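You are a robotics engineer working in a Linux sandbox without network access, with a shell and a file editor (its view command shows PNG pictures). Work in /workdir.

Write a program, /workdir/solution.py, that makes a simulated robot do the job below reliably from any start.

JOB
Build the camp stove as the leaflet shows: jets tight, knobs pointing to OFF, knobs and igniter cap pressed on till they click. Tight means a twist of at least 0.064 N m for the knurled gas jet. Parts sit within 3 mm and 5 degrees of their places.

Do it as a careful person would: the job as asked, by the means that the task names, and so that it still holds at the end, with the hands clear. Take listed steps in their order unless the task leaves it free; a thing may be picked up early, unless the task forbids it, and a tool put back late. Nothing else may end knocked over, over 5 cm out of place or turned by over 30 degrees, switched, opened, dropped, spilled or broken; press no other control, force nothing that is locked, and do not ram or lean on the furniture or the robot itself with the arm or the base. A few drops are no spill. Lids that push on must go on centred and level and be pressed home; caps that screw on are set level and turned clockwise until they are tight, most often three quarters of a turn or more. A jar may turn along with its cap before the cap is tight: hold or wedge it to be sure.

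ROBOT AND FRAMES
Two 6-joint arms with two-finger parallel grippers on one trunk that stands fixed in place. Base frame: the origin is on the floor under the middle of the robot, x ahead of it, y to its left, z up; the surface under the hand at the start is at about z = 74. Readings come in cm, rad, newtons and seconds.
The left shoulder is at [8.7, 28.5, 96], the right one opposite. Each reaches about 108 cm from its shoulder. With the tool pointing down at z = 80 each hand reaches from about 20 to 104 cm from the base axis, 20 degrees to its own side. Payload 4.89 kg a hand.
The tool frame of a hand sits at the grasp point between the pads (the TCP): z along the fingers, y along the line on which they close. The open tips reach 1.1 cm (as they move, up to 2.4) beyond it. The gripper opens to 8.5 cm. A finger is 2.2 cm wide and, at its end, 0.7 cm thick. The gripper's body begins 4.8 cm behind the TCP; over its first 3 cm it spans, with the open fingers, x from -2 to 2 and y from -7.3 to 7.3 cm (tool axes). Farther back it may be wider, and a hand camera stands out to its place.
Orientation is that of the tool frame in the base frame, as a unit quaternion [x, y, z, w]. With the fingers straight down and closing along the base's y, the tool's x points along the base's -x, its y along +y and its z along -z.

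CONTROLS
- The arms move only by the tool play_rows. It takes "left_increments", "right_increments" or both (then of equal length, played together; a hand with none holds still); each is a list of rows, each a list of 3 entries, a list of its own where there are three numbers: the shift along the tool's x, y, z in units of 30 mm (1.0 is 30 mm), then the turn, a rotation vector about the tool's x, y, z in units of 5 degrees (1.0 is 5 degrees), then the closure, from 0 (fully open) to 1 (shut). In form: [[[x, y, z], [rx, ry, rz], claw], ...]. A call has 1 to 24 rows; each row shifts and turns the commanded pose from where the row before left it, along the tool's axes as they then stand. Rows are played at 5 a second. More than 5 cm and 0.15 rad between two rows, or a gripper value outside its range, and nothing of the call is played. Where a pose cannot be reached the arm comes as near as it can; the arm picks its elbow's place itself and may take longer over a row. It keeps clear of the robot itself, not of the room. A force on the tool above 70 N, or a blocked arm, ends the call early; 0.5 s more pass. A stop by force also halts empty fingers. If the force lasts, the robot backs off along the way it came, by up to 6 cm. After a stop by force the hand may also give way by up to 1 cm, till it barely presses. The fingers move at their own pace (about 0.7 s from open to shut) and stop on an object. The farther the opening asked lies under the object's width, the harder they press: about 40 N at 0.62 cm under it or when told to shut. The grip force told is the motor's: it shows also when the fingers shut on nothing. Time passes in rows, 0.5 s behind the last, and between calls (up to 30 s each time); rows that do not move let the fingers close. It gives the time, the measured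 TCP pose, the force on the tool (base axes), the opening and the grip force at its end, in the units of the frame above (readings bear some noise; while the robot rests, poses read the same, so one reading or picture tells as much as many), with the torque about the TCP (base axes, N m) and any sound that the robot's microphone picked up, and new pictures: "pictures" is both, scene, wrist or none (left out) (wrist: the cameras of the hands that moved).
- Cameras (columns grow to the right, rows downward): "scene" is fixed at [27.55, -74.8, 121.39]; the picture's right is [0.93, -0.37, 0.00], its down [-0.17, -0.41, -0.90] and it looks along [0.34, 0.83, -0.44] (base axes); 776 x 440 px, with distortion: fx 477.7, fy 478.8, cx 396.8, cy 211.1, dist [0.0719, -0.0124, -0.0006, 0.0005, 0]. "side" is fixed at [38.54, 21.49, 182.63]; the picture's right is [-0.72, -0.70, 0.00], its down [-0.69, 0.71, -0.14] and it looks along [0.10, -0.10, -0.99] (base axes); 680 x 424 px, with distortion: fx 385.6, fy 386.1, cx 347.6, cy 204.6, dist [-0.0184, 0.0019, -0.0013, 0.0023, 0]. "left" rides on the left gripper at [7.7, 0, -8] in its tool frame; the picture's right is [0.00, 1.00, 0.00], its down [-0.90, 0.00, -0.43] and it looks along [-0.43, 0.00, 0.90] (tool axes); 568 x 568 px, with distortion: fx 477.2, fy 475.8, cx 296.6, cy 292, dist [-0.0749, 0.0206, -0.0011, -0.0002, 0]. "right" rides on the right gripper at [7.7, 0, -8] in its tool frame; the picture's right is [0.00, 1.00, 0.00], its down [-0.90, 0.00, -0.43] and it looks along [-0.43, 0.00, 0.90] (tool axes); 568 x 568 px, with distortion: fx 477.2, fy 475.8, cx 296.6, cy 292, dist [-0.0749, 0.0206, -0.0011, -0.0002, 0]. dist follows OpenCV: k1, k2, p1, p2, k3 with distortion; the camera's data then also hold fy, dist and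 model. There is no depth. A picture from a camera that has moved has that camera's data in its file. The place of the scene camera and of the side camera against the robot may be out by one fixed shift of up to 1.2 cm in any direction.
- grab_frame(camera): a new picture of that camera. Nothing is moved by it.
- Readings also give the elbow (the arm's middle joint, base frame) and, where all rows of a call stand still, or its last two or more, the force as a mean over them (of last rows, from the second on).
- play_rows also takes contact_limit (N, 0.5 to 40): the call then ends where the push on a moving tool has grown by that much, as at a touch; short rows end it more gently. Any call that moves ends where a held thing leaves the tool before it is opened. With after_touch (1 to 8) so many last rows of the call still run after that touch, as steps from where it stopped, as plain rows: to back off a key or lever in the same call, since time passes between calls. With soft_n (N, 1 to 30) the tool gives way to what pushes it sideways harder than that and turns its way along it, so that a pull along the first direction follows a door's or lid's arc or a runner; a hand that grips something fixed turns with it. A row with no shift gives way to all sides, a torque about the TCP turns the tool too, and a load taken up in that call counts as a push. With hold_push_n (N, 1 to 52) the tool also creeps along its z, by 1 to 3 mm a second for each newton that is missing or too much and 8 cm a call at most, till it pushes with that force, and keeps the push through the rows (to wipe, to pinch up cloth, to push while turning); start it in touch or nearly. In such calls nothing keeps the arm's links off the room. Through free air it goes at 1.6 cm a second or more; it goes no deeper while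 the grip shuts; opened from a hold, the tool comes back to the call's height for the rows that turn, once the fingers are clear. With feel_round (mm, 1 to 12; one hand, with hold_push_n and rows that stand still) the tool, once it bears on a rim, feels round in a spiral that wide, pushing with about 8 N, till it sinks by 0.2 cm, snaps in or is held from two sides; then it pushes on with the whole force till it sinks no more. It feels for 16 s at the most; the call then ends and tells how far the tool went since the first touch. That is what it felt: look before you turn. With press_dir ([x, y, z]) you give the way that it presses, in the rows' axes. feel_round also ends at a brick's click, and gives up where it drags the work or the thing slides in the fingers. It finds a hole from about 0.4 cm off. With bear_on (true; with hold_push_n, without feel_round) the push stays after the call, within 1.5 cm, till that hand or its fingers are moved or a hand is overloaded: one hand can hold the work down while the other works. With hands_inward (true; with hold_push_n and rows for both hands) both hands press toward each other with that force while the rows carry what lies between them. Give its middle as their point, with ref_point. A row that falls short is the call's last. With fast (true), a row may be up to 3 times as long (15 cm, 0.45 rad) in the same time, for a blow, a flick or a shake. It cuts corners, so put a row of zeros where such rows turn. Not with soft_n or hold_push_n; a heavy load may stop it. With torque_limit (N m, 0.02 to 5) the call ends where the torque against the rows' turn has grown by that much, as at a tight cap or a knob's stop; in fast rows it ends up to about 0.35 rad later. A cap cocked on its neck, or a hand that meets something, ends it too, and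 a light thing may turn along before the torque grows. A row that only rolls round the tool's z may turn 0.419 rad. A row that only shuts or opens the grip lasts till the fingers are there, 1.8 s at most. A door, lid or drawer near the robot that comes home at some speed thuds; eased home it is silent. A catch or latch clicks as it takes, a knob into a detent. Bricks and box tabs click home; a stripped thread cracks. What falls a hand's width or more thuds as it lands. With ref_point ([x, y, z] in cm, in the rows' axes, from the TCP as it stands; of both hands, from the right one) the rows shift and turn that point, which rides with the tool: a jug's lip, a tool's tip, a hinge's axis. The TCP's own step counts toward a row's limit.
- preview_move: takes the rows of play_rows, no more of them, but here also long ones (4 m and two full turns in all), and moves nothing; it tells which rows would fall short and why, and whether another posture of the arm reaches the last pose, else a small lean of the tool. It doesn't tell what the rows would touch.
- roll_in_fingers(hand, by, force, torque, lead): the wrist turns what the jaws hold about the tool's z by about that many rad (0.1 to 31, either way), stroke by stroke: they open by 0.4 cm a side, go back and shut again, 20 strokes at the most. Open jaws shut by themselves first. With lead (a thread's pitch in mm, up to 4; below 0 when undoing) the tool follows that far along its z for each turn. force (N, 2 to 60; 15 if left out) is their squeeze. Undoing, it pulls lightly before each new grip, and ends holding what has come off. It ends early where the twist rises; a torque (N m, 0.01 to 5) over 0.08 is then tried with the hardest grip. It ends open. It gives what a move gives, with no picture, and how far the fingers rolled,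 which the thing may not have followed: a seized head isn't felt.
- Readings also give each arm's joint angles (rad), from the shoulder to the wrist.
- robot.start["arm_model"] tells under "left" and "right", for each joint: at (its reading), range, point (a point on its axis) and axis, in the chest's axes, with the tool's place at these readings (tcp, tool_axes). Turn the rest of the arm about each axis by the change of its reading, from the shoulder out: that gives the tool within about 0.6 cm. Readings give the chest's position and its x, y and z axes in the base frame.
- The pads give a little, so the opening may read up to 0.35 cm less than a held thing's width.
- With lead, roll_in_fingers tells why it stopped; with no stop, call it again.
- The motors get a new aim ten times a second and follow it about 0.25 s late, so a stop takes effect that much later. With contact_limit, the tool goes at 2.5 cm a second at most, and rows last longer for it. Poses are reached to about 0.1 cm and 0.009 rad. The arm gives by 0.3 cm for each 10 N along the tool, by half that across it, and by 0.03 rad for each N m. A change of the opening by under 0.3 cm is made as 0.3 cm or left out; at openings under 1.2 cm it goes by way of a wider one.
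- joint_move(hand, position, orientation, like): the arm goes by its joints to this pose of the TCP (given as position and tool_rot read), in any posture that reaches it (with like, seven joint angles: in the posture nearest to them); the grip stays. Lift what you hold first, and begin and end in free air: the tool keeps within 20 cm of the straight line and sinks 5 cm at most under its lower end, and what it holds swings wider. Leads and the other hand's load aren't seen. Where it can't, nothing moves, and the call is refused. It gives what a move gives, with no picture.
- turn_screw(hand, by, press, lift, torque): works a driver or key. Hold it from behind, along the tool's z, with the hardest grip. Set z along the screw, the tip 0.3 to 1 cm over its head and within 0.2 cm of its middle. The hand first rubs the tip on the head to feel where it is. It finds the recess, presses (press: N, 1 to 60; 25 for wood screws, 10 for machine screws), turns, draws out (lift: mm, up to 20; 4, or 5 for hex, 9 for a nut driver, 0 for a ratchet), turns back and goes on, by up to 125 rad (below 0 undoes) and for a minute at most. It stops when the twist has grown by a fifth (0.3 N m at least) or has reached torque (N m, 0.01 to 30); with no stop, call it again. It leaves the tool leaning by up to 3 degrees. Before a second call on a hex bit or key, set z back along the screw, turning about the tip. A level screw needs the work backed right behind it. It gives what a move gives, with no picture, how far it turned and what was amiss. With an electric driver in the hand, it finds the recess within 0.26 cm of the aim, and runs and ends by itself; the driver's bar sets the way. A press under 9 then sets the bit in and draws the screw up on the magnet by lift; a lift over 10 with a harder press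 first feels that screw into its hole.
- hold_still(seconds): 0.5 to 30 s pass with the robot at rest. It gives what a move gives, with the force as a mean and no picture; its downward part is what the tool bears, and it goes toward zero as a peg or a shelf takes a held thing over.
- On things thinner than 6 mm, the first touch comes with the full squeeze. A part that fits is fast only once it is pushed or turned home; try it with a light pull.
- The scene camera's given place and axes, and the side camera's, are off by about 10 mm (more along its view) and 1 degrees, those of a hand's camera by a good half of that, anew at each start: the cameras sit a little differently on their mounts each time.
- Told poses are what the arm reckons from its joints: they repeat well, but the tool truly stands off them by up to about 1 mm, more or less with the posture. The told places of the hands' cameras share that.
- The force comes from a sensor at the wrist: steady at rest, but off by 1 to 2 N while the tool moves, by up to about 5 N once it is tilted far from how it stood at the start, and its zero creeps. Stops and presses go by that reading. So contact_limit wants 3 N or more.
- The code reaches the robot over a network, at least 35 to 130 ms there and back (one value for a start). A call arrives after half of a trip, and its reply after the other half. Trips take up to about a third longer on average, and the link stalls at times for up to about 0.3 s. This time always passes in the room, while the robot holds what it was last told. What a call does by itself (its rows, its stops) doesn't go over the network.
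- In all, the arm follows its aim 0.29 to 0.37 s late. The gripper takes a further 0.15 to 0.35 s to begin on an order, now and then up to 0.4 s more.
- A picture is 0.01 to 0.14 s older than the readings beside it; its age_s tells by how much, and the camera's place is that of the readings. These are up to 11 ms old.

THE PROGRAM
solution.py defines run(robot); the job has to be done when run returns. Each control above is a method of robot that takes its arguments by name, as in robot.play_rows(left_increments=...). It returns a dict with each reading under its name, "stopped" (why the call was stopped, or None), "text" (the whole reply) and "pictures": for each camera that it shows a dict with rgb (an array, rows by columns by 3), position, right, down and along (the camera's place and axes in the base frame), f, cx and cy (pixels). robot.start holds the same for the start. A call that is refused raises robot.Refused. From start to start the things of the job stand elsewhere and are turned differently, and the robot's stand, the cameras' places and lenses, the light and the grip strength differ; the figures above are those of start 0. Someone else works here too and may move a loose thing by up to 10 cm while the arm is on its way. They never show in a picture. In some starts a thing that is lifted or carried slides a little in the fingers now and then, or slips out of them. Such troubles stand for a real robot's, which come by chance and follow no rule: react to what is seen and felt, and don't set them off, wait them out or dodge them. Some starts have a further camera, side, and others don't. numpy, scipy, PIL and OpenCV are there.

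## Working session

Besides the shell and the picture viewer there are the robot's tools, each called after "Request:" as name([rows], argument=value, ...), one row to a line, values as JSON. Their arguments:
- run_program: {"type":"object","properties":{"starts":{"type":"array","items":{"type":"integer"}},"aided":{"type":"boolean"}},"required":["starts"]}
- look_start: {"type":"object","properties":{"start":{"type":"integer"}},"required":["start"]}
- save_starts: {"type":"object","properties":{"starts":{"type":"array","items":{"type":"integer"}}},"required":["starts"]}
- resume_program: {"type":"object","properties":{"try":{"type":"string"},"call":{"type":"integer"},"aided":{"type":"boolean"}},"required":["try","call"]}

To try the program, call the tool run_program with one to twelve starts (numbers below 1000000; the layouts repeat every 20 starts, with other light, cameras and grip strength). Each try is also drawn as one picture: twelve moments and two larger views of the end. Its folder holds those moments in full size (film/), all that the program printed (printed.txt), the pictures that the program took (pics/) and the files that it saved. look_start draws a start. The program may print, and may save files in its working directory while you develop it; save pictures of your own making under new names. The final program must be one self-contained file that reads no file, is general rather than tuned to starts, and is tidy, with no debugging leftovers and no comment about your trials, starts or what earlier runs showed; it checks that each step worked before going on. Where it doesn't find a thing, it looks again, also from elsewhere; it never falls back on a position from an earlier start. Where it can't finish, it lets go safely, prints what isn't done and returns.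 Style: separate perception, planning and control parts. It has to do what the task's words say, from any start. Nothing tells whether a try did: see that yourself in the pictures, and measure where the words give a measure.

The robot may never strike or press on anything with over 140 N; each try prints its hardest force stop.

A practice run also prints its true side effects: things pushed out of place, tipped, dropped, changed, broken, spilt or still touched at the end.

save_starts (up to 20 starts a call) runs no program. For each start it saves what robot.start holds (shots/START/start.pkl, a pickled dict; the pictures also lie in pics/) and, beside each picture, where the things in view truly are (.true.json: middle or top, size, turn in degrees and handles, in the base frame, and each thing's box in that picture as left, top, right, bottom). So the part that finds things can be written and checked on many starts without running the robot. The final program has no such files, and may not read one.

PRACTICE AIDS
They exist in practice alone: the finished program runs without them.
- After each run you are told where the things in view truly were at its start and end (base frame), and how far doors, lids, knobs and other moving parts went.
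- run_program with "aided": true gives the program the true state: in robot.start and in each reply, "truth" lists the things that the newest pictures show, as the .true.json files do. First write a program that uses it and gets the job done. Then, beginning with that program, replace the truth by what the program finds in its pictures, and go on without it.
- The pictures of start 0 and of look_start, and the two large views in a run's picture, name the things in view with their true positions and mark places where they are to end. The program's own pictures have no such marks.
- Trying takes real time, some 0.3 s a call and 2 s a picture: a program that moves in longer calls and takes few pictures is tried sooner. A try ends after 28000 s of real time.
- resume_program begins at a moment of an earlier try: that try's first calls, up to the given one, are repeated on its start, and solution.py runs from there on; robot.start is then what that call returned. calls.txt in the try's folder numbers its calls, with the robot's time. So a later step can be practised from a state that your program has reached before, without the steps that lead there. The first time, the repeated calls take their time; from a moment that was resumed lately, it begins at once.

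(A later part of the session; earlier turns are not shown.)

View /workdir/runs/012_start5/film.png

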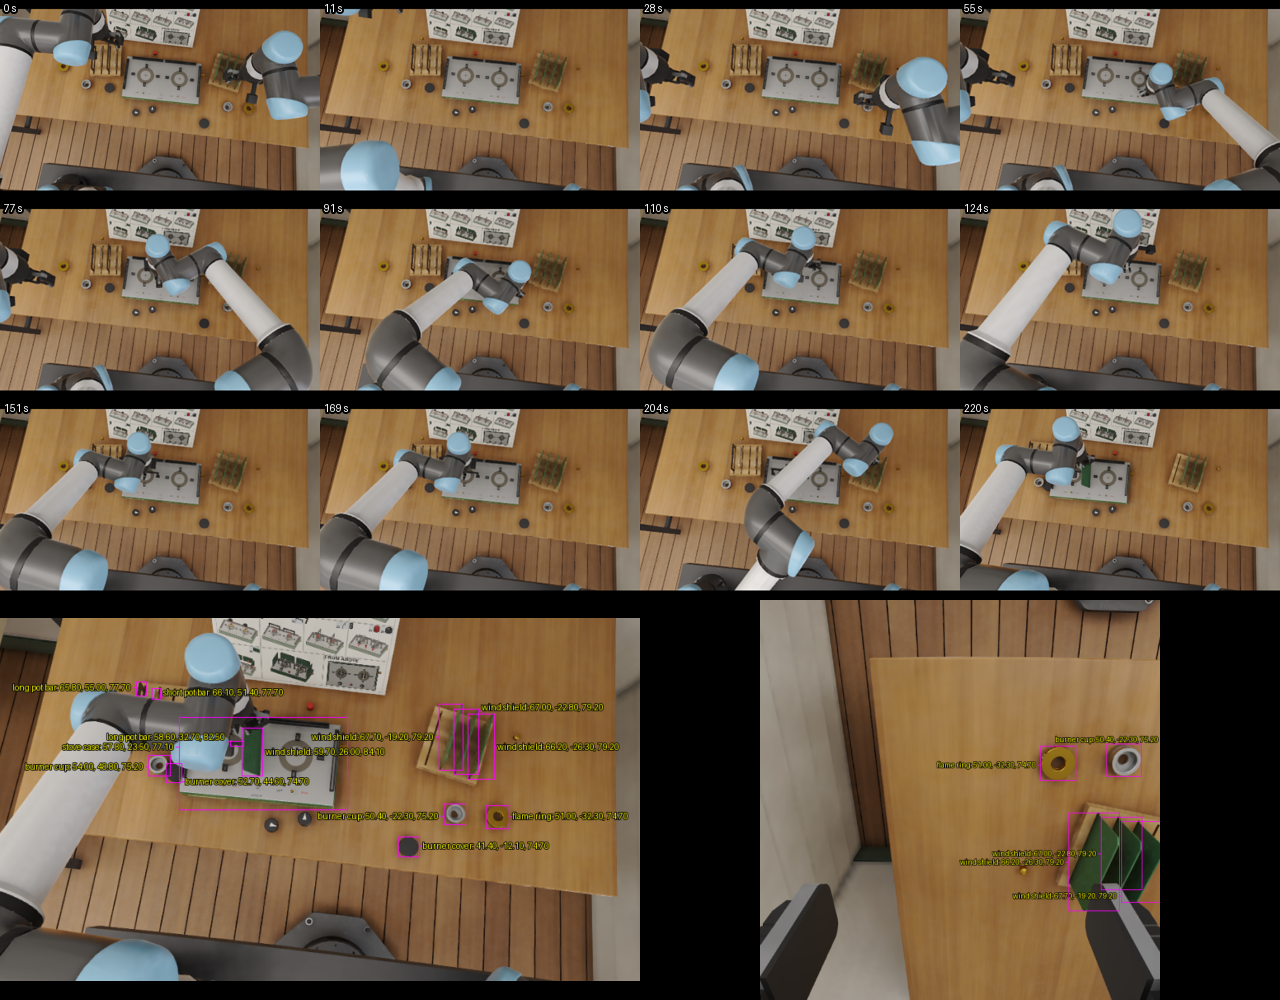

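```bash
cd /workdir; wc -l dev/*.py; cat dev/build.sh
```

```text
    74 dev/base.py
    52 dev/cal0.py
    30 dev/cam.py
    89 dev/hook.py
  1429 dev/main.py
    40 dev/meas.py
    68 dev/mock.py
    30 dev/off.py
   262 dev/p1_geometry.py
   435 dev/p2_perception.py
   312 dev/p3_planning.py
   420 dev/p4_control.py
    18 dev/show.py
     8 dev/v.py
    28 dev/x1.py
  3295 total
cd /workdir/dev; cat p1_geometry.py p2_perception.py $(ls p3_planning.py p4_control.py 2>/dev/null) > main.py
if [ "$1" = final ]; then cp main.py ../solution.py; elif [ -n "$1" ]; then cat main.py hook.py $([ "$1" = dev ] || echo $1) > ../solution.py; fi
```

```bash
cd /workdir; cat dev/p1_geometry.py
```

```text
"""Build the camp stove as its leaflet shows.

The file has four parts: models of the things, perception (hand cameras only),
planning (reach, clearance, grasps, paths) and control (skills and the job).
Lengths are in cm, angles in degrees, forces in N, and poses are 4 x 4 matrices.
"""
import itertools
from dataclasses import dataclass, field

import cv2
import numpy as np
from numpy.linalg import inv, norm
from scipy.ndimage import gaussian_filter1d
from scipy.optimize import least_squares
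from scipy.spatial import ConvexHull
from scipy.spatial.transform import Rotation


# ======================================================================== models

X, Y, Z = np.eye(3)


def shift(x=0.0, y=0.0, z=0.0):
    pose = np.eye(4)
    pose[:3, 3] = x, y, z
    return pose


def turn(axis, degrees):
    pose = np.eye(4)
    pose[:3, :3] = Rotation.from_rotvec(np.radians(degrees) * np.asarray(axis, float)).as_matrix()
    return pose


def twist(step):
    """The pose for three shifts and a rotation vector in degrees."""
    return shift(*step[:3]) @ turn(step[3:], 1.0)


def untwist(pose):
    return np.r_[pose[:3, 3], np.degrees(Rotation.from_matrix(pose[:3, :3]).as_rotvec())]


def moved(pose, points):
    return points @ np.swapaxes(pose[..., :3, :3], -1, -2) + pose[..., None, :3, 3]


def raised(pose, height):
    return shift(z=height) @ pose


def heading(pose):
    return np.degrees(np.arctan2(pose[1, 0], pose[0, 0]))


def lean(pose):
    return np.degrees(np.arccos(np.clip(pose[2, 2], -1, 1)))


def upright(pose):
    return shift(*pose[:3, 3]) @ turn(Z, heading(pose))


def unit(vectors):
    return vectors / (norm(vectors, axis=-1, keepdims=True) + 1e-12)


def ramp(values, low, high):
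    return np.clip((values - low) / (high - low), 0, 1)


def circle(radius, x=0.0, y=0.0, z=0.0, count=40):
    angles = np.linspace(0, 2 * np.pi, count, endpoint=False)
    radius = radius * (1 + np.pi ** 2 / (3 * count ** 2))
    return np.column_stack([x + radius * np.cos(angles), y + radius * np.sin(angles), np.full(count, z)])


class Convex:
    """A convex solid, kept both as corners and as bounding planes."""

    def __init__(self, corners):
        self.corners = np.array(corners, float)
        planes = np.unique(ConvexHull(self.corners).equations.round(5), axis=0)
        self.normals, self.offsets = planes[:, :3], planes[:, 3]

    def distance(self, points):
        return (points @ self.normals.T + self.offsets).max(-1)

    def entry(self, eye, points, pad):
        """Where the rays from eye enter the padded solid: 1 at the points, inf if they miss it."""
        slope = (points - eye) @ self.normals.T + 1e-12
        crossing = (pad - self.normals @ eye - self.offsets) / slope
        enter = np.where(slope < 0, crossing, -np.inf).max(1)
        leave = np.where(slope > 0, crossing, np.inf).min(1)
        return np.where((enter < leave) & (leave > 0), enter, np.inf)


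def box(xs, ys, zs, pose=np.eye(4)):
    return Convex(moved(pose, np.array(list(itertools.product(xs, ys, zs)), float)))


def block(x, y, length, width, height):
    return box((x - length / 2, x + length / 2), (y - width / 2, y + width / 2), (0, height))


def lathe(*profile):
    return Convex(np.vstack([circle(radius, z=z) for radius, z in profile]))


def disc(radius, bottom, top, bevel=0.09):
    return lathe((radius - bevel, bottom), (radius, bottom + bevel), (radius, top - bevel), (radius - bevel, top))


def sheet(thickness, *half_outline):
    return Convex([(side * x, face * thickness / 2, z)
                   for x, z in half_outline for side in (-1, 1) for face in (-1, 1)])


@dataclass
class Mark:
    """A closed line on a level face. sign is +1 if it is brighter outside, -1 if darker, else 0."""
    line: np.ndarray
    facing: int = 1
    sign: int = 0


@dataclass(eq=False)
class Kind:
    """What a thing looks like, with its origin in the middle of its foot and z up."""
    name: str
    solids: list
    colour: str = ''
    marks: list = field(default_factory=list)
    width: float = 0.0      # between the pads when it is held
    tip_height: float = 0.0  # of the fingertips over its foot when it is held
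    entry: float = 0.0      # height over its place at which it can first catch
    rest: float = 0.0       # height over its place when it is merely set on
    flat: bool = False

    def __post_init__(self):
        self.corners = np.vstack([solid.corners for solid in self.solids])
        self.low, self.high = self.corners.min(0), self.corners.max(0)
        self.middle = (self.low + self.high) / 2
        self.radius = norm(self.corners - self.middle, axis=1).max()


@dataclass(eq=False)
class Thing:
    kind: Kind
    pose: np.ndarray

    @property
    def middle(self):
        return moved(self.pose, self.kind.middle[None])[0]

    def distance(self, points):
        local = moved(inv(self.pose), points)
        return np.min([solid.distance(local) for solid in self.kind.solids], axis=0)

    def hides(self, eye, points, pad):
        """Which of the points it hides from the eye."""
        rays, to_middle = unit(points - eye), self.middle - eye
        near = norm(np.cross(rays, to_middle), axis=1) < self.kind.radius + pad
        hidden = np.zeros(len(points), bool)
        if near.any():
            back = inv(self.pose)
            eye, points = moved(back, eye[None])[0], moved(back, points[near])
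            limit = 1 - (0.1 + 3 * pad) / norm(points - eye, axis=1)
            hidden[near] = np.any([solid.entry(eye, points, pad) < limit for solid in self.kind.solids], axis=0)
        return hidden


def rectangle(length, width, y=0.0, z=0.0):
    return np.array([(a * length / 2, y + b * width / 2, z) for a, b in ((-1, -1), (1, -1), (1, 1), (-1, 1))])


def rack(name, slot_width):
    return Kind(name, [block(0, 0, 16, 14.6, 2.0)], 'any',
                [Mark(rectangle(14.6, slot_width, slot[1, 3], 2.0), sign=1) for slot in SLOTS])


def pot_bar(name, length, colour, entry):
    end = length / 2
    legs = [box(xs, (-0.2, 0.2), (0, 4.9)) for xs in ((-end, 1 - end), (end - 1, end))]
    beam = sheet(0.4, (end, 4.9), (end, 6.1), (end - 0.3, 6.4))
    return Kind(name, [beam] + legs, colour, [Mark(rectangle(length - 0.6, 0.4, z=6.4))],
                width=0.4, tip_height=4.8, entry=entry, flat=True)


JET = Kind('gas jet', [lathe((0.63, 0), (0.69, 0.08), (0.69, 1.04), (0.37, 1.38))], 'brass',
           width=1.4, tip_height=0.3, entry=0.65, rest=0.4)
CUP = Kind('burner cup', [disc(2.2, 0, 2.4)], 'steel',
           [Mark(circle(2.17, z=2.35)), Mark(circle(1.65, z=2.4)),
            Mark(circle(2.17, z=0.05), facing=-1), Mark(circle(0.85), facing=-1)],
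           width=4.4, tip_height=1.2, entry=1.4)
RING = Kind('flame ring', [disc(2.6, 0.6, 1.5), disc(1.5, 0, 0.7)], 'brass',
            [Mark(circle(2.58, z=1.43)), Mark(circle(1.13, z=1.5)),
             Mark(circle(2.58, z=0.67), facing=-1), Mark(circle(1.1), facing=-1)],
            width=5.2, tip_height=0.5, entry=0.6)
COVER = Kind('burner cover', [disc(2.3, 0.6, 1.5), disc(1.0, 0, 0.7)], 'dark', width=4.6, tip_height=0.75, entry=0.6)
LONG_BAR = pot_bar('long pot bar', 12.6, 'dark', entry=1.0)
SHORT_BAR = pot_bar('short pot bar', 10.0, 'steel', entry=1.5)
CAP = Kind('igniter cap', [lathe((0.83, 0), (0.89, 0.08), (0.89, 1.3), (0.7, 1.5))], 'red',
           [Mark(circle(0.35), facing=-1, sign=1)], width=1.8, tip_height=0.4, entry=1.05, rest=0.1)
KNOB = Kind('knob', [lathe((1.48, 0), (1.58, 0.1), (1.58, 1.62), (1.42, 1.78))], 'dark',
            width=3.2, tip_height=0.5, entry=1.05, rest=0.1)
SHIELD = Kind('wind shield', [sheet(0.3, (7, 0), (7, 8.6), (6.1, 9.5))], 'green', [Mark(rectangle(12.2, 0.3, z=9.5))],
              width=0.3, tip_height=7.1, entry=1.4, flat=True)
ARROW = Kind('arrow', [Convex([(x, y, z) for x, y in ((1.45, 0), (-0.2, 0.47), (-0.2, -0.47)) for z in (1.79, 1.8)])], 'white')

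# The stove's origin is in the middle of its deck, x to its right, y to its back.
TABLE_HEIGHT, DECK_HEIGHT = 74.0, 4.8
BURNERS = [shift(x, 1.2) for x in (-8, 8)]
CONTROLS = [(-8, -7.4), (0, -7.4), (8, -7.4)]
CASE = Kind('stove case', [box((-18, 18), (-10, 10), (-DECK_HEIGHT, 0))], 'pale')
FITTINGS = Kind(
    'stove fittings',
    [block(x + side * 5.8, 1.2, 1.65, 1.05, 1.0) for x in (-8, 8) for side in (-1, 1)]
    + [block(x, 1.2 + side * 4.5, 1.05, 1.65, 1.0) for x in (-8, 8) for side in (-1, 1)]
    + [block(side * 7.8, 9.1, 14.7, 1.0, 1.4) for side in (-1, 1)]
    + [block(side * 17.1, 0.8, 1.0, 14.7, 1.4) for side in (-1, 1)], 'black',
    [Mark(circle(radius, x, 1.2, count=72), sign=sign) for x in (-8, 8) for radius, sign in ((2.4, -1), (3.99, 1))])
PINS = Kind('stove pins', [block(x, y, 0.6, 0.6, 1.05) for x, y in CONTROLS]
            + [block(x, 1.2, 0.6, 0.6, 0.65) for x in (-8, 8)] + [box((18, 19.8), (3, 7), (-3.6, -1.4))])
SLOTS = [shift(0, y, 0.5) for y in (-5.4, -1.8, 1.8, 5.4)]
BAR_RACK, SHIELD_RACK = rack('bar rack', 0.52), rack('shield rack', 0.42)
RACKS = {SHIELD_RACK: [SHIELD] * 4, BAR_RACK: [SHORT_BAR, LONG_BAR] * 2}
LEAFLET = Kind('leaflet', [box((0, 0.4), (-21, 21), (0, 30), turn(Y, 30)), box((1.5, 19), (-21, 21), (0, 0.2))], 'pale')
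TABLE = Kind('table', [box((20, 150), (-100, 100), (-4, 0))])

# The leaflet's steps in order: each kind of part and its places on the stove.
STEPS = [
    (JET, BURNERS),
    (CUP, BURNERS),
    (RING, [raised(burner, 1.8) for burner in BURNERS]),
    (COVER, [raised(burner, 2.7) for burner in BURNERS]),
    (LONG_BAR, BURNERS),
    (SHORT_BAR, [burner @ turn(Z, 90) for burner in BURNERS]),
    (CAP, [shift(*CONTROLS[1])]),
    (KNOB, [shift(*CONTROLS[i]) @ turn(Z, 180) for i in (0, 2)]),
    (SHIELD, [shift(7.8, 9.1), shift(-7.8, 9.1), shift(-17.1, 0.8) @ turn(Z, 90), shift(17.1, 0.8) @ turn(Z, 90)]),
]

FULL_OPENING = 8.5
TOOL_DOWN = turn(Y, 180)
CAMERA_ON_TOOL = shift(7.7, 0, -8) @ turn(Y, -25.5) @ turn(Z, 90)


def tip_reach(opening):
    """How far the fingertips stand out beyond the grasp point; they swing on parallel links."""
    return 1.1 + 0.95 * (np.sqrt(5.715 ** 2 - (opening / 2 - 0.51) ** 2) - 4.32)


def fingers(opening):
    """The two fingers as a camera sees them, in the tool's frame."""
    tip, inner = tip_reach(opening), opening / 2
    solids = []
    for side in (-1, 1):
        solids.append(box((-1.1, 1.1), (side * inner, side * (inner + 1.4)), (tip - 3.8, tip)))
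        solids.append(box((-2, 2), (side * (inner - 0.3), side * (inner + 3.2)), (-8, tip - 3.8)))
    return Kind('fingers', solids)
```

```bash
cd /workdir; cat dev/p2_perception.py
```

```text
# ==================================================================== perception

class Camera:
    """What has been learnt about one hand camera: its seat on the mount and its white balance."""

    def __init__(self):
        self.correction = np.eye(4)
        self.white = np.ones(3, np.float32)
        self.slack = 0.7

    def balance(self, views):
        pixels = np.log(np.vstack([view.raw[::4, ::4].reshape(-1, 3) for view in views]) + 4.0)
        tints = (pixels - pixels[:, 1:2])[pixels[:, 1] > np.log(60)]
        grey = np.zeros(3)
        for spread in (0.2, 0.12, 0.08, 0.06):
            near = tints[norm(tints - grey, axis=1) < spread]
            if len(near) > 200:
                grey = np.median(near, axis=0)
        self.white = np.exp(-grey).astype(np.float32)


class View:
    """One picture with the place it was taken from."""

    def __init__(self, picture, camera, tool, opening):
        self.raw, self.camera, self.tool = picture['rgb'], camera, tool
        self.matrix = np.array([[picture['f'], 0, picture['cx']], [0, picture['fy'], picture['cy']], [0, 0, 1.0]])
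        self.distortion = np.array(picture['dist'], float)
        axes = np.column_stack([picture['right'], picture['down'], picture['along']])
        self.told = shift(*picture['position'])
        self.told[:3, :3] = Rotation.from_matrix(axes).as_matrix()
        self.fingers = Thing(fingers(opening), tool)
        self.size = np.array(self.raw.shape[1::-1])
        self.images = {}

    @property
    def pose(self):
        return self.told @ self.camera.correction

    @property
    def eye(self):
        return self.pose[:3, 3]

    def project(self, points):
        local = moved(inv(self.pose), points)
        depth = np.maximum(local[..., 2], 0.5)
        x, y = np.clip(local[..., 0] / depth, -1.5, 1.5), np.clip(local[..., 1] / depth, -1.5, 1.5)
        k1, k2, p1, p2, k3 = self.distortion
        rr = x * x + y * y
        gain = 1 + rr * (k1 + rr * (k2 + rr * k3))
        bent = np.stack([x * gain + 2 * p1 * x * y + p2 * (rr + 2 * x * x),
                         y * gain + p1 * (rr + 2 * y * y) + 2 * p2 * x * y], -1)
        return bent * self.matrix.diagonal()[:2] + self.matrix[:2, 2]

    def on_level(self, pixels, height):
        flat = cv2.undistortPoints(np.asarray(pixels, float).reshape(-1, 1, 2), self.matrix, self.distortion)
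        rays = np.column_stack([flat.reshape(-1, 2), np.ones(len(flat))]) @ self.pose[:3, :3].T
        return self.eye + rays * (height - self.eye[2]) / np.minimum(rays[:, 2:], -1e-3)

    def sees(self, points, others=(), pad=0.1):
        pixels = self.project(points)
        seen = ((pixels > 3) & (pixels < self.size - 4)).all(1)
        for thing, margin in [(self.fingers, self.camera.slack)] + [(other, pad) for other in others]:
            if seen.any():
                seen[seen] = ~thing.hides(self.eye, points[seen], margin)
        return seen

    def image(self, name):
        """The balanced picture ('rgb'), or a map of how well each pixel has a colour."""
        if name not in self.images:
            if name == 'rgb':
                self.images[name] = cv2.GaussianBlur(self.raw * self.camera.white, (0, 0), 0.8)
            else:
                self.images[name] = colour_map(self.image('rgb'), name).astype(np.float32)
        return self.images[name]

    def sample(self, name, pixels):
        grid = pixels.astype(np.float32)
        return cv2.remap(self.image(name), grid[..., 0], grid[..., 1], cv2.INTER_LINEAR,
                         borderMode=cv2.BORDER_REPLICATE)


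def colour_map(rgb, name):
    red, green, blue = np.log(rgb + 5).transpose(2, 0, 1)
    warm, yellow, level = red - green, green - blue, rgb[..., 1]
    if name == 'any':
        return np.ones_like(level)
    if name == 'brass':
        return ramp(yellow - 2 * warm, 0.15, 0.4) * ramp(yellow, 0.4, 0.6) * ramp(warm, -0.04, 0.05)
    if name == 'green':
        return ramp(0.3 * yellow - warm, 0.03, 0.14) * ramp(yellow, 0.9, 0.75) * ramp(yellow, 0.03, 0.12)
    if name == 'red':
        return ramp(warm - yellow, 0.15, 0.4)
    if name == 'print':
        detail = np.abs(np.log((level + 5) / (cv2.GaussianBlur(level, (0, 0), 3) + 5)))
        paper = colour_map(rgb, 'pale')
        return paper * ramp(cv2.GaussianBlur(detail * cv2.erode(colour_map(rgb, 'steel'), np.ones((9, 9))), (0, 0), 10), 0.005, 0.02)
    darkest, brightest = {'black': (0, 95), 'dark': (0, 140), 'steel': (50, 999), 'pale': (75, 999), 'white': (140, 999)}[name]
    grey = ramp(np.hypot(warm, yellow) - 0.25 * ramp(level, 90, 40), 0.25, 0.13)
    return grey * ramp(level, darkest - 15, darkest + 15) * ramp(level, brightest + 20, brightest - 20)


# ---- fitting a model's edges to pictures

@dataclass
class Edges:
    """Points along the edges that a thing should show in one view."""
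    view: View
    points: np.ndarray
    pixels: np.ndarray
    normals: np.ndarray
    signs: np.ndarray       # as in Mark, and OUTLINE on the thing's outline
    share: float            # of all its edges that are in sight


OUTLINE = 2


def along_loop(view, corners, spacing):
    """Evenly spaced points on a closed line, and the outward normals of its image."""
    pixels = view.project(corners)
    sides = np.roll(pixels, -1, 0) - pixels
    lengths = norm(sides, axis=1) + 1e-9
    ends = np.cumsum(lengths)
    at = np.arange(spacing / 2, ends[-1], spacing)
    side = np.searchsorted(ends, at)
    back = ((ends[side] - at) / lengths[side])[:, None]
    points = corners[side] * back + np.roll(corners, -1, 0)[side] * (1 - back)
    winding = np.sign((pixels[:, 0] * sides[:, 1] - pixels[:, 1] * sides[:, 0]).sum())
    return points, winding * unit(sides[side])[:, ::-1] * (1, -1)


def expected_edges(thing, view, others):
    kind = thing.kind
    eye = moved(inv(thing.pose), view.eye[None])[0]
    spacing = np.clip(50 * kind.radius / norm(eye - kind.middle), 2, 6)
    found = []
    for solid in kind.solids:
        corners = moved(thing.pose, solid.corners)
        hull = cv2.convexHull(view.project(corners).astype(np.float32), returnPoints=False).ravel()
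        points, normals = along_loop(view, corners[hull], spacing)
        local, free = moved(inv(thing.pose), points), np.ones(len(points), bool)
        for other in kind.solids:
            if other is not solid and len(points):
                free &= np.isinf(other.entry(eye, local, 0.02))
        found.append((points[free], normals[free], np.full(free.sum(), OUTLINE)))
    for mark in kind.marks:
        if mark.facing * unit(eye - mark.line.mean(0))[2] > 0.3:
            points, normals = along_loop(view, moved(thing.pose, mark.line), spacing)
            free = ~thing.hides(view.eye, points, 0.0)
            found.append((points[free], normals[free], np.full(free.sum(), mark.sign)))
    points, normals, signs = (np.concatenate(column) for column in zip(*found))
    seen = view.sees(points, others)
    return Edges(view, points[seen], view.project(points[seen]), normals[seen], signs[seen],
                 seen.sum() / max(len(seen), 1))


STEP = 0.5


def edge_response(edges, colour, span):
    """How much each place across each edge looks like that edge; STEP pixels apart, span each way."""
    across = np.arange(-span - 3, span + 3.1, STEP)
    grid = edges.pixels[:, None] + edges.normals[:, None] * across[:, None]
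    rgb = edges.view.sample('rgb', grid)
    slope = gaussian_filter1d(rgb, 1.2, axis=1, order=1) / STEP / (gaussian_filter1d(rgb.mean(2), 3, axis=1) + 30)[..., None]
    signs = edges.signs[:, None]
    strength = np.where(np.abs(signs) == 1, np.maximum(signs * slope.mean(2), 0), norm(slope, axis=2) / 3 ** 0.5)
    mask = edges.view.sample(colour, grid)
    inside, outside = np.roll(mask, 5, 1), np.roll(mask, -5, 1)
    weight = np.where(signs == OUTLINE, 0.15 + 0.35 * inside + 0.5 * np.maximum(inside - outside, 0), 1.0)
    return (weight * strength / (strength + 0.04))[:, 6:-6], strength[:, 6:-6]


def nearest_edges(edges, colour, window):
    """For each edge point: the offset in pixels of the likeliest edge close by, and how clear it is."""
    span = int(2 * window) + 2
    response, strength = edge_response(edges, colour, span)
    across = np.arange(-span, span + 0.1, STEP)[1:-1]
    before, here, after = strength[:, :-2], strength[:, 1:-1], strength[:, 2:]
    merit = response[:, 1:-1] * ((here >= before) & (here > after))
    best = np.arange(len(merit)), (merit * np.exp(-0.5 * (across / window) ** 2)).argmax(1)
    fine = 0.5 * (before[best] - after[best]) / np.minimum(before[best] - 2 * here[best] + after[best], -1e-9)
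    return across[best[1]] + STEP * np.clip(fine, -1, 1), merit[best]


def edge_motion(edges, about, scope):
    """How many pixels each edge moves outward when each freedom is used in full."""
    columns = []
    for step in np.diag(scope)[scope > 0]:
        nudged = moved(about @ twist(0.01 * step) @ inv(about), edges.points)
        columns.append(((edges.view.project(nudged) - edges.pixels) * edges.normals).sum(1) / 0.01)
    return np.column_stack(columns)


def vote(sights, colour, motion):
    """The step within the scope that brings most edge points onto edges in the pictures."""
    span = int(np.clip(np.abs(motion).sum(1).max(), 4, 70))
    response = np.vstack([edge_response(edges, colour, span)[0] for edges in sights])
    chosen = np.linspace(0, len(motion) - 1, min(len(motion), 350)).astype(int)
    response, motion = response[chosen], motion[chosen].astype(np.float32)
    freedoms, random = motion.shape[1], np.random.default_rng(0)
    best, size, count = np.zeros(freedoms), 1.0, min(1200, 40 ** freedoms)
    rows = np.arange(len(motion))[:, None]
    while True:
        grain = size * np.median(norm(motion, axis=1)) / count ** (1 / freedoms)
        steps = np.vstack([best, np.clip(best + random.uniform(-size, size, (count, freedoms)), -1, 1)])
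        smooth = gaussian_filter1d(response, max(0.7 * grain, 0.4) / STEP, axis=1)
        columns = np.clip((motion @ steps.T.astype(np.float32) + span) / STEP + 0.5, 0, response.shape[1] - 1)
        votes = smooth[rows, columns.astype(int)].mean(0) * (1 - 0.1 * (steps ** 2).mean(1))
        best, size = steps[votes.argmax()], size * 0.4
        if grain < 0.7:
            return best


def fit(thing, views, scope, others=(), about=None, search=True):
    """Move a model until its edges lie on those in the pictures.

    scope bounds three shifts and three turns in the frame `about` (the thing's own if None).
    Returns the pose and the support for it, from 0 to 1.
    """
    scope, trial = np.array(scope, float), Thing(thing.kind, thing.pose)
    about = thing.pose if about is None else about
    colour, total = thing.kind.colour, np.zeros(np.count_nonzero(scope))
    others = [other for other in others if other is not thing]
    for window in ([None] if search else []) + [2.5, 1.5, 1.0]:
        sights = edges_in_sight(trial, views, others)
        if not sights:
            return thing.pose, 0.0
        motion = np.vstack([edge_motion(edges, about, scope) for edges in sights])
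        if window is None:
            step = vote(sights, colour, motion)
        else:
            offsets, merits = np.hstack([nearest_edges(edges, colour, window) for edges in sights])
            step = np.zeros(len(total))
            for _ in range(4):
                weights = merits ** 2 / (1 + ((offsets - motion @ step) / (0.6 * window)) ** 2) ** 2
                normal = motion.T @ (motion * weights[:, None]) + 3 * np.eye(len(step))
                step = np.linalg.solve(normal, motion.T @ (weights * offsets) - 3 * total)
        total = np.clip(total + step, -1.5, 1.5)
        full = np.zeros(6)
        full[scope > 0] = total
        trial.pose = about @ twist(full * scope) @ inv(about) @ thing.pose
    return trial.pose, support(trial, views, others)


def edges_in_sight(thing, views, others):
    near = [view for view in views if np.abs(view.project(thing.middle[None]) - view.size / 2).max()
            < view.size[0] * (0.5 + thing.kind.radius / norm(thing.middle - view.eye))]
    sights = [expected_edges(thing, view, others) for view in near]
    return [edges for edges in sights if len(edges.points) >= 12]


def support(thing, views, others):
    """The mean clearness of the edges found where the thing's edges should be."""
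    merits, share = [], 0.0
    for edges in edges_in_sight(thing, views, others):
        offsets, merit = nearest_edges(edges, thing.kind.colour, 1.2)
        merits.append(merit * np.exp(-0.5 * (offsets / 1.3) ** 2))
        share = max(share, edges.share)
    if not merits:
        return 0.0
    merits = np.concatenate(merits)
    return float(merits.mean() * min(1.0, max(share / 0.7, len(merits) / 120)))


def calibrate(camera, views, stove):
    """Find the camera's true seat, with the stove's place and heading, from views of the bare stove."""
    sightings = []
    for view in views:
        pose, merit = fit(Thing(FITTINGS, stove), [view], (1.5, 1.5, 0.8, 0, 0, 2))
        pose, merit = fit(Thing(FITTINGS, pose), [view], (0.3, 0.3, 0.5, 2, 2, 1), search=False)
        if merit > 0.3:
            sightings.append((view, pose))
    if len(sightings) < 2:
        return None
    for _ in range(3):
        data = []
        for view, pose in sightings:
            edges = expected_edges(Thing(FITTINGS, pose), view, ())
            offsets, merits = nearest_edges(edges, 'black', 1.2)
            weights = merits * np.where(edges.signs == OUTLINE, 0.4, 1.0)
            data.append((view, moved(inv(pose), edges.points), edges.pixels + edges.normals * offsets[:, None],
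                         edges.normals * weights[:, None]))

        def stove_at(values):
            return stove @ shift(*values[6:8]) @ turn(Z, values[8])

        def errors(values):
            camera.correction = twist(values[:6])
            return np.concatenate([((view.project(moved(stove_at(values), points)) - pixels) * normals).sum(1)
                                   for view, points, pixels, normals in data] + [0.5 * values[:6]])

        values = least_squares(errors, np.r_[untwist(camera.correction), np.zeros(3)], loss='soft_l1', f_scale=0.3).x
        camera.correction, stove = twist(values[:6]), stove_at(values)
        sightings = [(view, stove) for view, _ in sightings]
    camera.slack = 0.15
    return stove


# ---- finding things anywhere on the table

class Floor:
    """A grid over the table, for laying many views on top of each other."""

    def __init__(self, cell, xs=(25, 130), ys=(-75, 75)):
        self.cell = cell
        self.grid = np.stack(np.meshgrid(np.arange(*xs, cell), np.arange(*ys, cell), indexing='ij'), -1)

    def points(self, height):
        return np.dstack([self.grid, np.full(self.grid.shape[:2], height)])

    def colours(self, views, colour, height, others):
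        """The share of the views in which each cell at that height has the colour."""
        points = self.points(height)
        total, count = np.zeros((2,) + points.shape[:2], np.float32)
        for view in views:
            seen = view.sees(points.reshape(-1, 3), others).reshape(total.shape)
            total += seen * view.sample(colour, view.project(points))
            count += seen
        return (total + 0.02) / (count + 0.1)

    def match(self, views, things, base, heights, band, headings, others=(), count=3, colour=None):
        """The likeliest poses, at height base, of a group of things given in the group's own frame."""
        size = int((max(norm(moved(t.pose, t.kind.corners)[:, :2], axis=1).max() for t in things) + band) / self.cell)
        near = Floor(self.cell, *[(-size * self.cell, (size + 0.5) * self.cell)] * 2)
        layers = []
        for kind, height in itertools.product({thing.kind: 0 for thing in things}, heights):
            gap = np.min([thing.distance(near.points(height)) for thing in things if thing.kind is kind], axis=0)
            inside, around = gap < self.cell / 2, (gap >= self.cell) & (gap < band)
            layers.append((self.colours(views, colour or kind.colour, base + height, others),
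                           (inside / inside.sum() - around / around.sum()).astype(np.float32)))
        best, best_heading = np.full((2,) + self.grid.shape[:2], -1.0)
        for angle in headings:
            rotation = cv2.getRotationMatrix2D((size, size), float(angle), 1)
            score = sum(cv2.filter2D(layer, -1, cv2.warpAffine(kernel, rotation, kernel.shape)) for layer, kernel in layers)
            best_heading[score > best], best = angle, np.maximum(best, score)
        poses = []
        for _ in range(count):
            peak = np.unravel_index(best.argmax(), best.shape)
            poses.append(shift(*self.grid[peak], base) @ turn(Z, best_heading[peak]))
            best[norm(self.grid - self.grid[peak], axis=2) < 2.0] = -1
        return poses


def best_fit(kind, poses, views, scope, others=()):
    return max((fit(Thing(kind, pose), views, scope, others) for pose in poses), key=lambda result: result[1])


def find_stove(views, table, others=()):
    guesses = Floor(0.5).match(views, [Thing(CASE, np.eye(4))], table + DECK_HEIGHT, [-0.01], 2.5, range(0, 180, 3))
    return best_fit(FITTINGS, [pose @ turn(Z, angle) for pose in guesses for angle in (0, 180)],
                    views, (2, 2, 0, 0, 0, 4), others)


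def find_leaflet(views, table, others):
    guesses = Floor(1.0).match(views, [Thing(LEAFLET, np.eye(4))], table, [0.1, 4, 8], 4, range(-35, 36, 5),
                               others, 5, 'print')
    guesses = [fit(Thing(LEAFLET, pose), views, (4, 4, 0, 0, 0, 8), others)[0] for pose in guesses]
    return best_fit(LEAFLET, guesses, views, (2, 2, 0, 0, 0, 4), others)


def find_rack(views, table, kind, others):
    """A rack with the plates in its slots, and their mean support."""
    layout = [Thing(plate, slot) for plate, slot in zip(RACKS[kind], SLOTS)]
    top = layout[0].pose[2, 3] + layout[0].kind.high[2]
    options = []
    for guess in Floor(0.3).match(views, layout, table, [top - 0.2, top - 1.2], 1.7, range(0, 360, 4), others):
        plates = [Thing(plate.kind, guess @ plate.pose) for plate in layout]
        pose, merit = fit(Thing(kind, guess), views, (1.5, 1.2, 0, 0, 0, 5), others + plates)
        rack = Thing(kind, pose)
        fits = [fit_in_slot(Thing(plate.kind, pose @ plate.pose), views, others + [rack]) for plate in layout]
        options.append((rack, [Thing(plate.kind, found) for plate, (found, _) in zip(layout, fits)],
                        np.mean([merit] + [merit for _, merit in fits])))
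    return max(options, key=lambda option: option[2])


def fit_in_slot(plate, views, others):
    """A plate may have slid along its slot and may lean in it; returns its pose as if it stood straight."""
    pose, merit = fit(plate, views, (1.3, 0.05, 0, 5, 0, 0), others)
    return plate.pose @ shift((inv(plate.pose) @ pose)[0, 3]), merit


def covered(view, things, pad):
    """The mask of the pixels that these things and the fingers cover."""
    mask = np.zeros(view.raw.shape[:2], np.uint8)
    for thing in list(things) + [view.fingers]:
        margin = pad + view.camera.slack * (thing is view.fingers)
        for solid in thing.kind.solids:
            corners = solid.corners + margin * np.sign(solid.corners - solid.corners.mean(0))
            hull = cv2.convexHull(view.project(moved(thing.pose, corners)).round().astype(np.int32))
            cv2.fillConvexPoly(mask, hull, 1)
    return mask > 0


def blobs(views, kind, level, others):
    """Places on a level where some view shows a patch of the kind's colour and about its size."""
    places = []
    for view in views:
        mask = (view.image(kind.colour) > 0.5) & ~covered(view, others, 0.25)
        mask = cv2.morphologyEx(mask.astype(np.uint8), cv2.MORPH_OPEN, np.ones((3, 3), np.uint8))
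        _, _, stats, centres = cv2.connectedComponentsWithStats(mask)
        if len(centres) > 1:
            for point, area in zip(view.on_level(centres[1:], level + kind.middle[2]), stats[1:, 4]):
                full = np.pi * (kind.high[0] * view.matrix[0, 0] / norm(point - view.eye)) ** 2
                if 0.25 < area / full < 2.6 and 25 < point[0] < 125 and abs(point[1]) < 75:
                    places.append((abs(np.log(area / full)), point))
    distinct = []
    for _, point in sorted(places, key=lambda place: place[0]):
        if all(norm(point - other) > 1.2 for other in distinct):
            distinct.append(point)
    return distinct


def find_standing(views, kinds, level, others):
    """Round parts that stand upright on a level, each with its support, best first."""
    fits = []
    for kind in kinds:
        for point in blobs(views, kind, level, others):
            pose, merit = fit(Thing(kind, shift(*point[:2], level)), views, (1.2, 1.2, 0, 0, 0, 0), others)
            fits.append((Thing(kind, pose), merit))
    found = []
    for thing, merit in sorted(fits, key=lambda result: -result[1]):
        if all(norm(thing.middle - other.middle) > 0.9 * (thing.kind.high[0] + other.kind.high[0]) for other, _ in found):
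            found.append((thing, merit))
    return found


def read_arrow(pose, views, others=()):
    """A knob's pose turned so that its x is along the arrow, and the support for the arrow."""
    guesses = [pose @ turn(Z, angle) for angle in range(0, 360, 30)]
    arrow, merit = best_fit(ARROW, guesses, views, (0.15, 0.15, 0, 0, 0, 22), others)
    return pose @ turn(Z, heading(inv(pose) @ arrow)), merit
```

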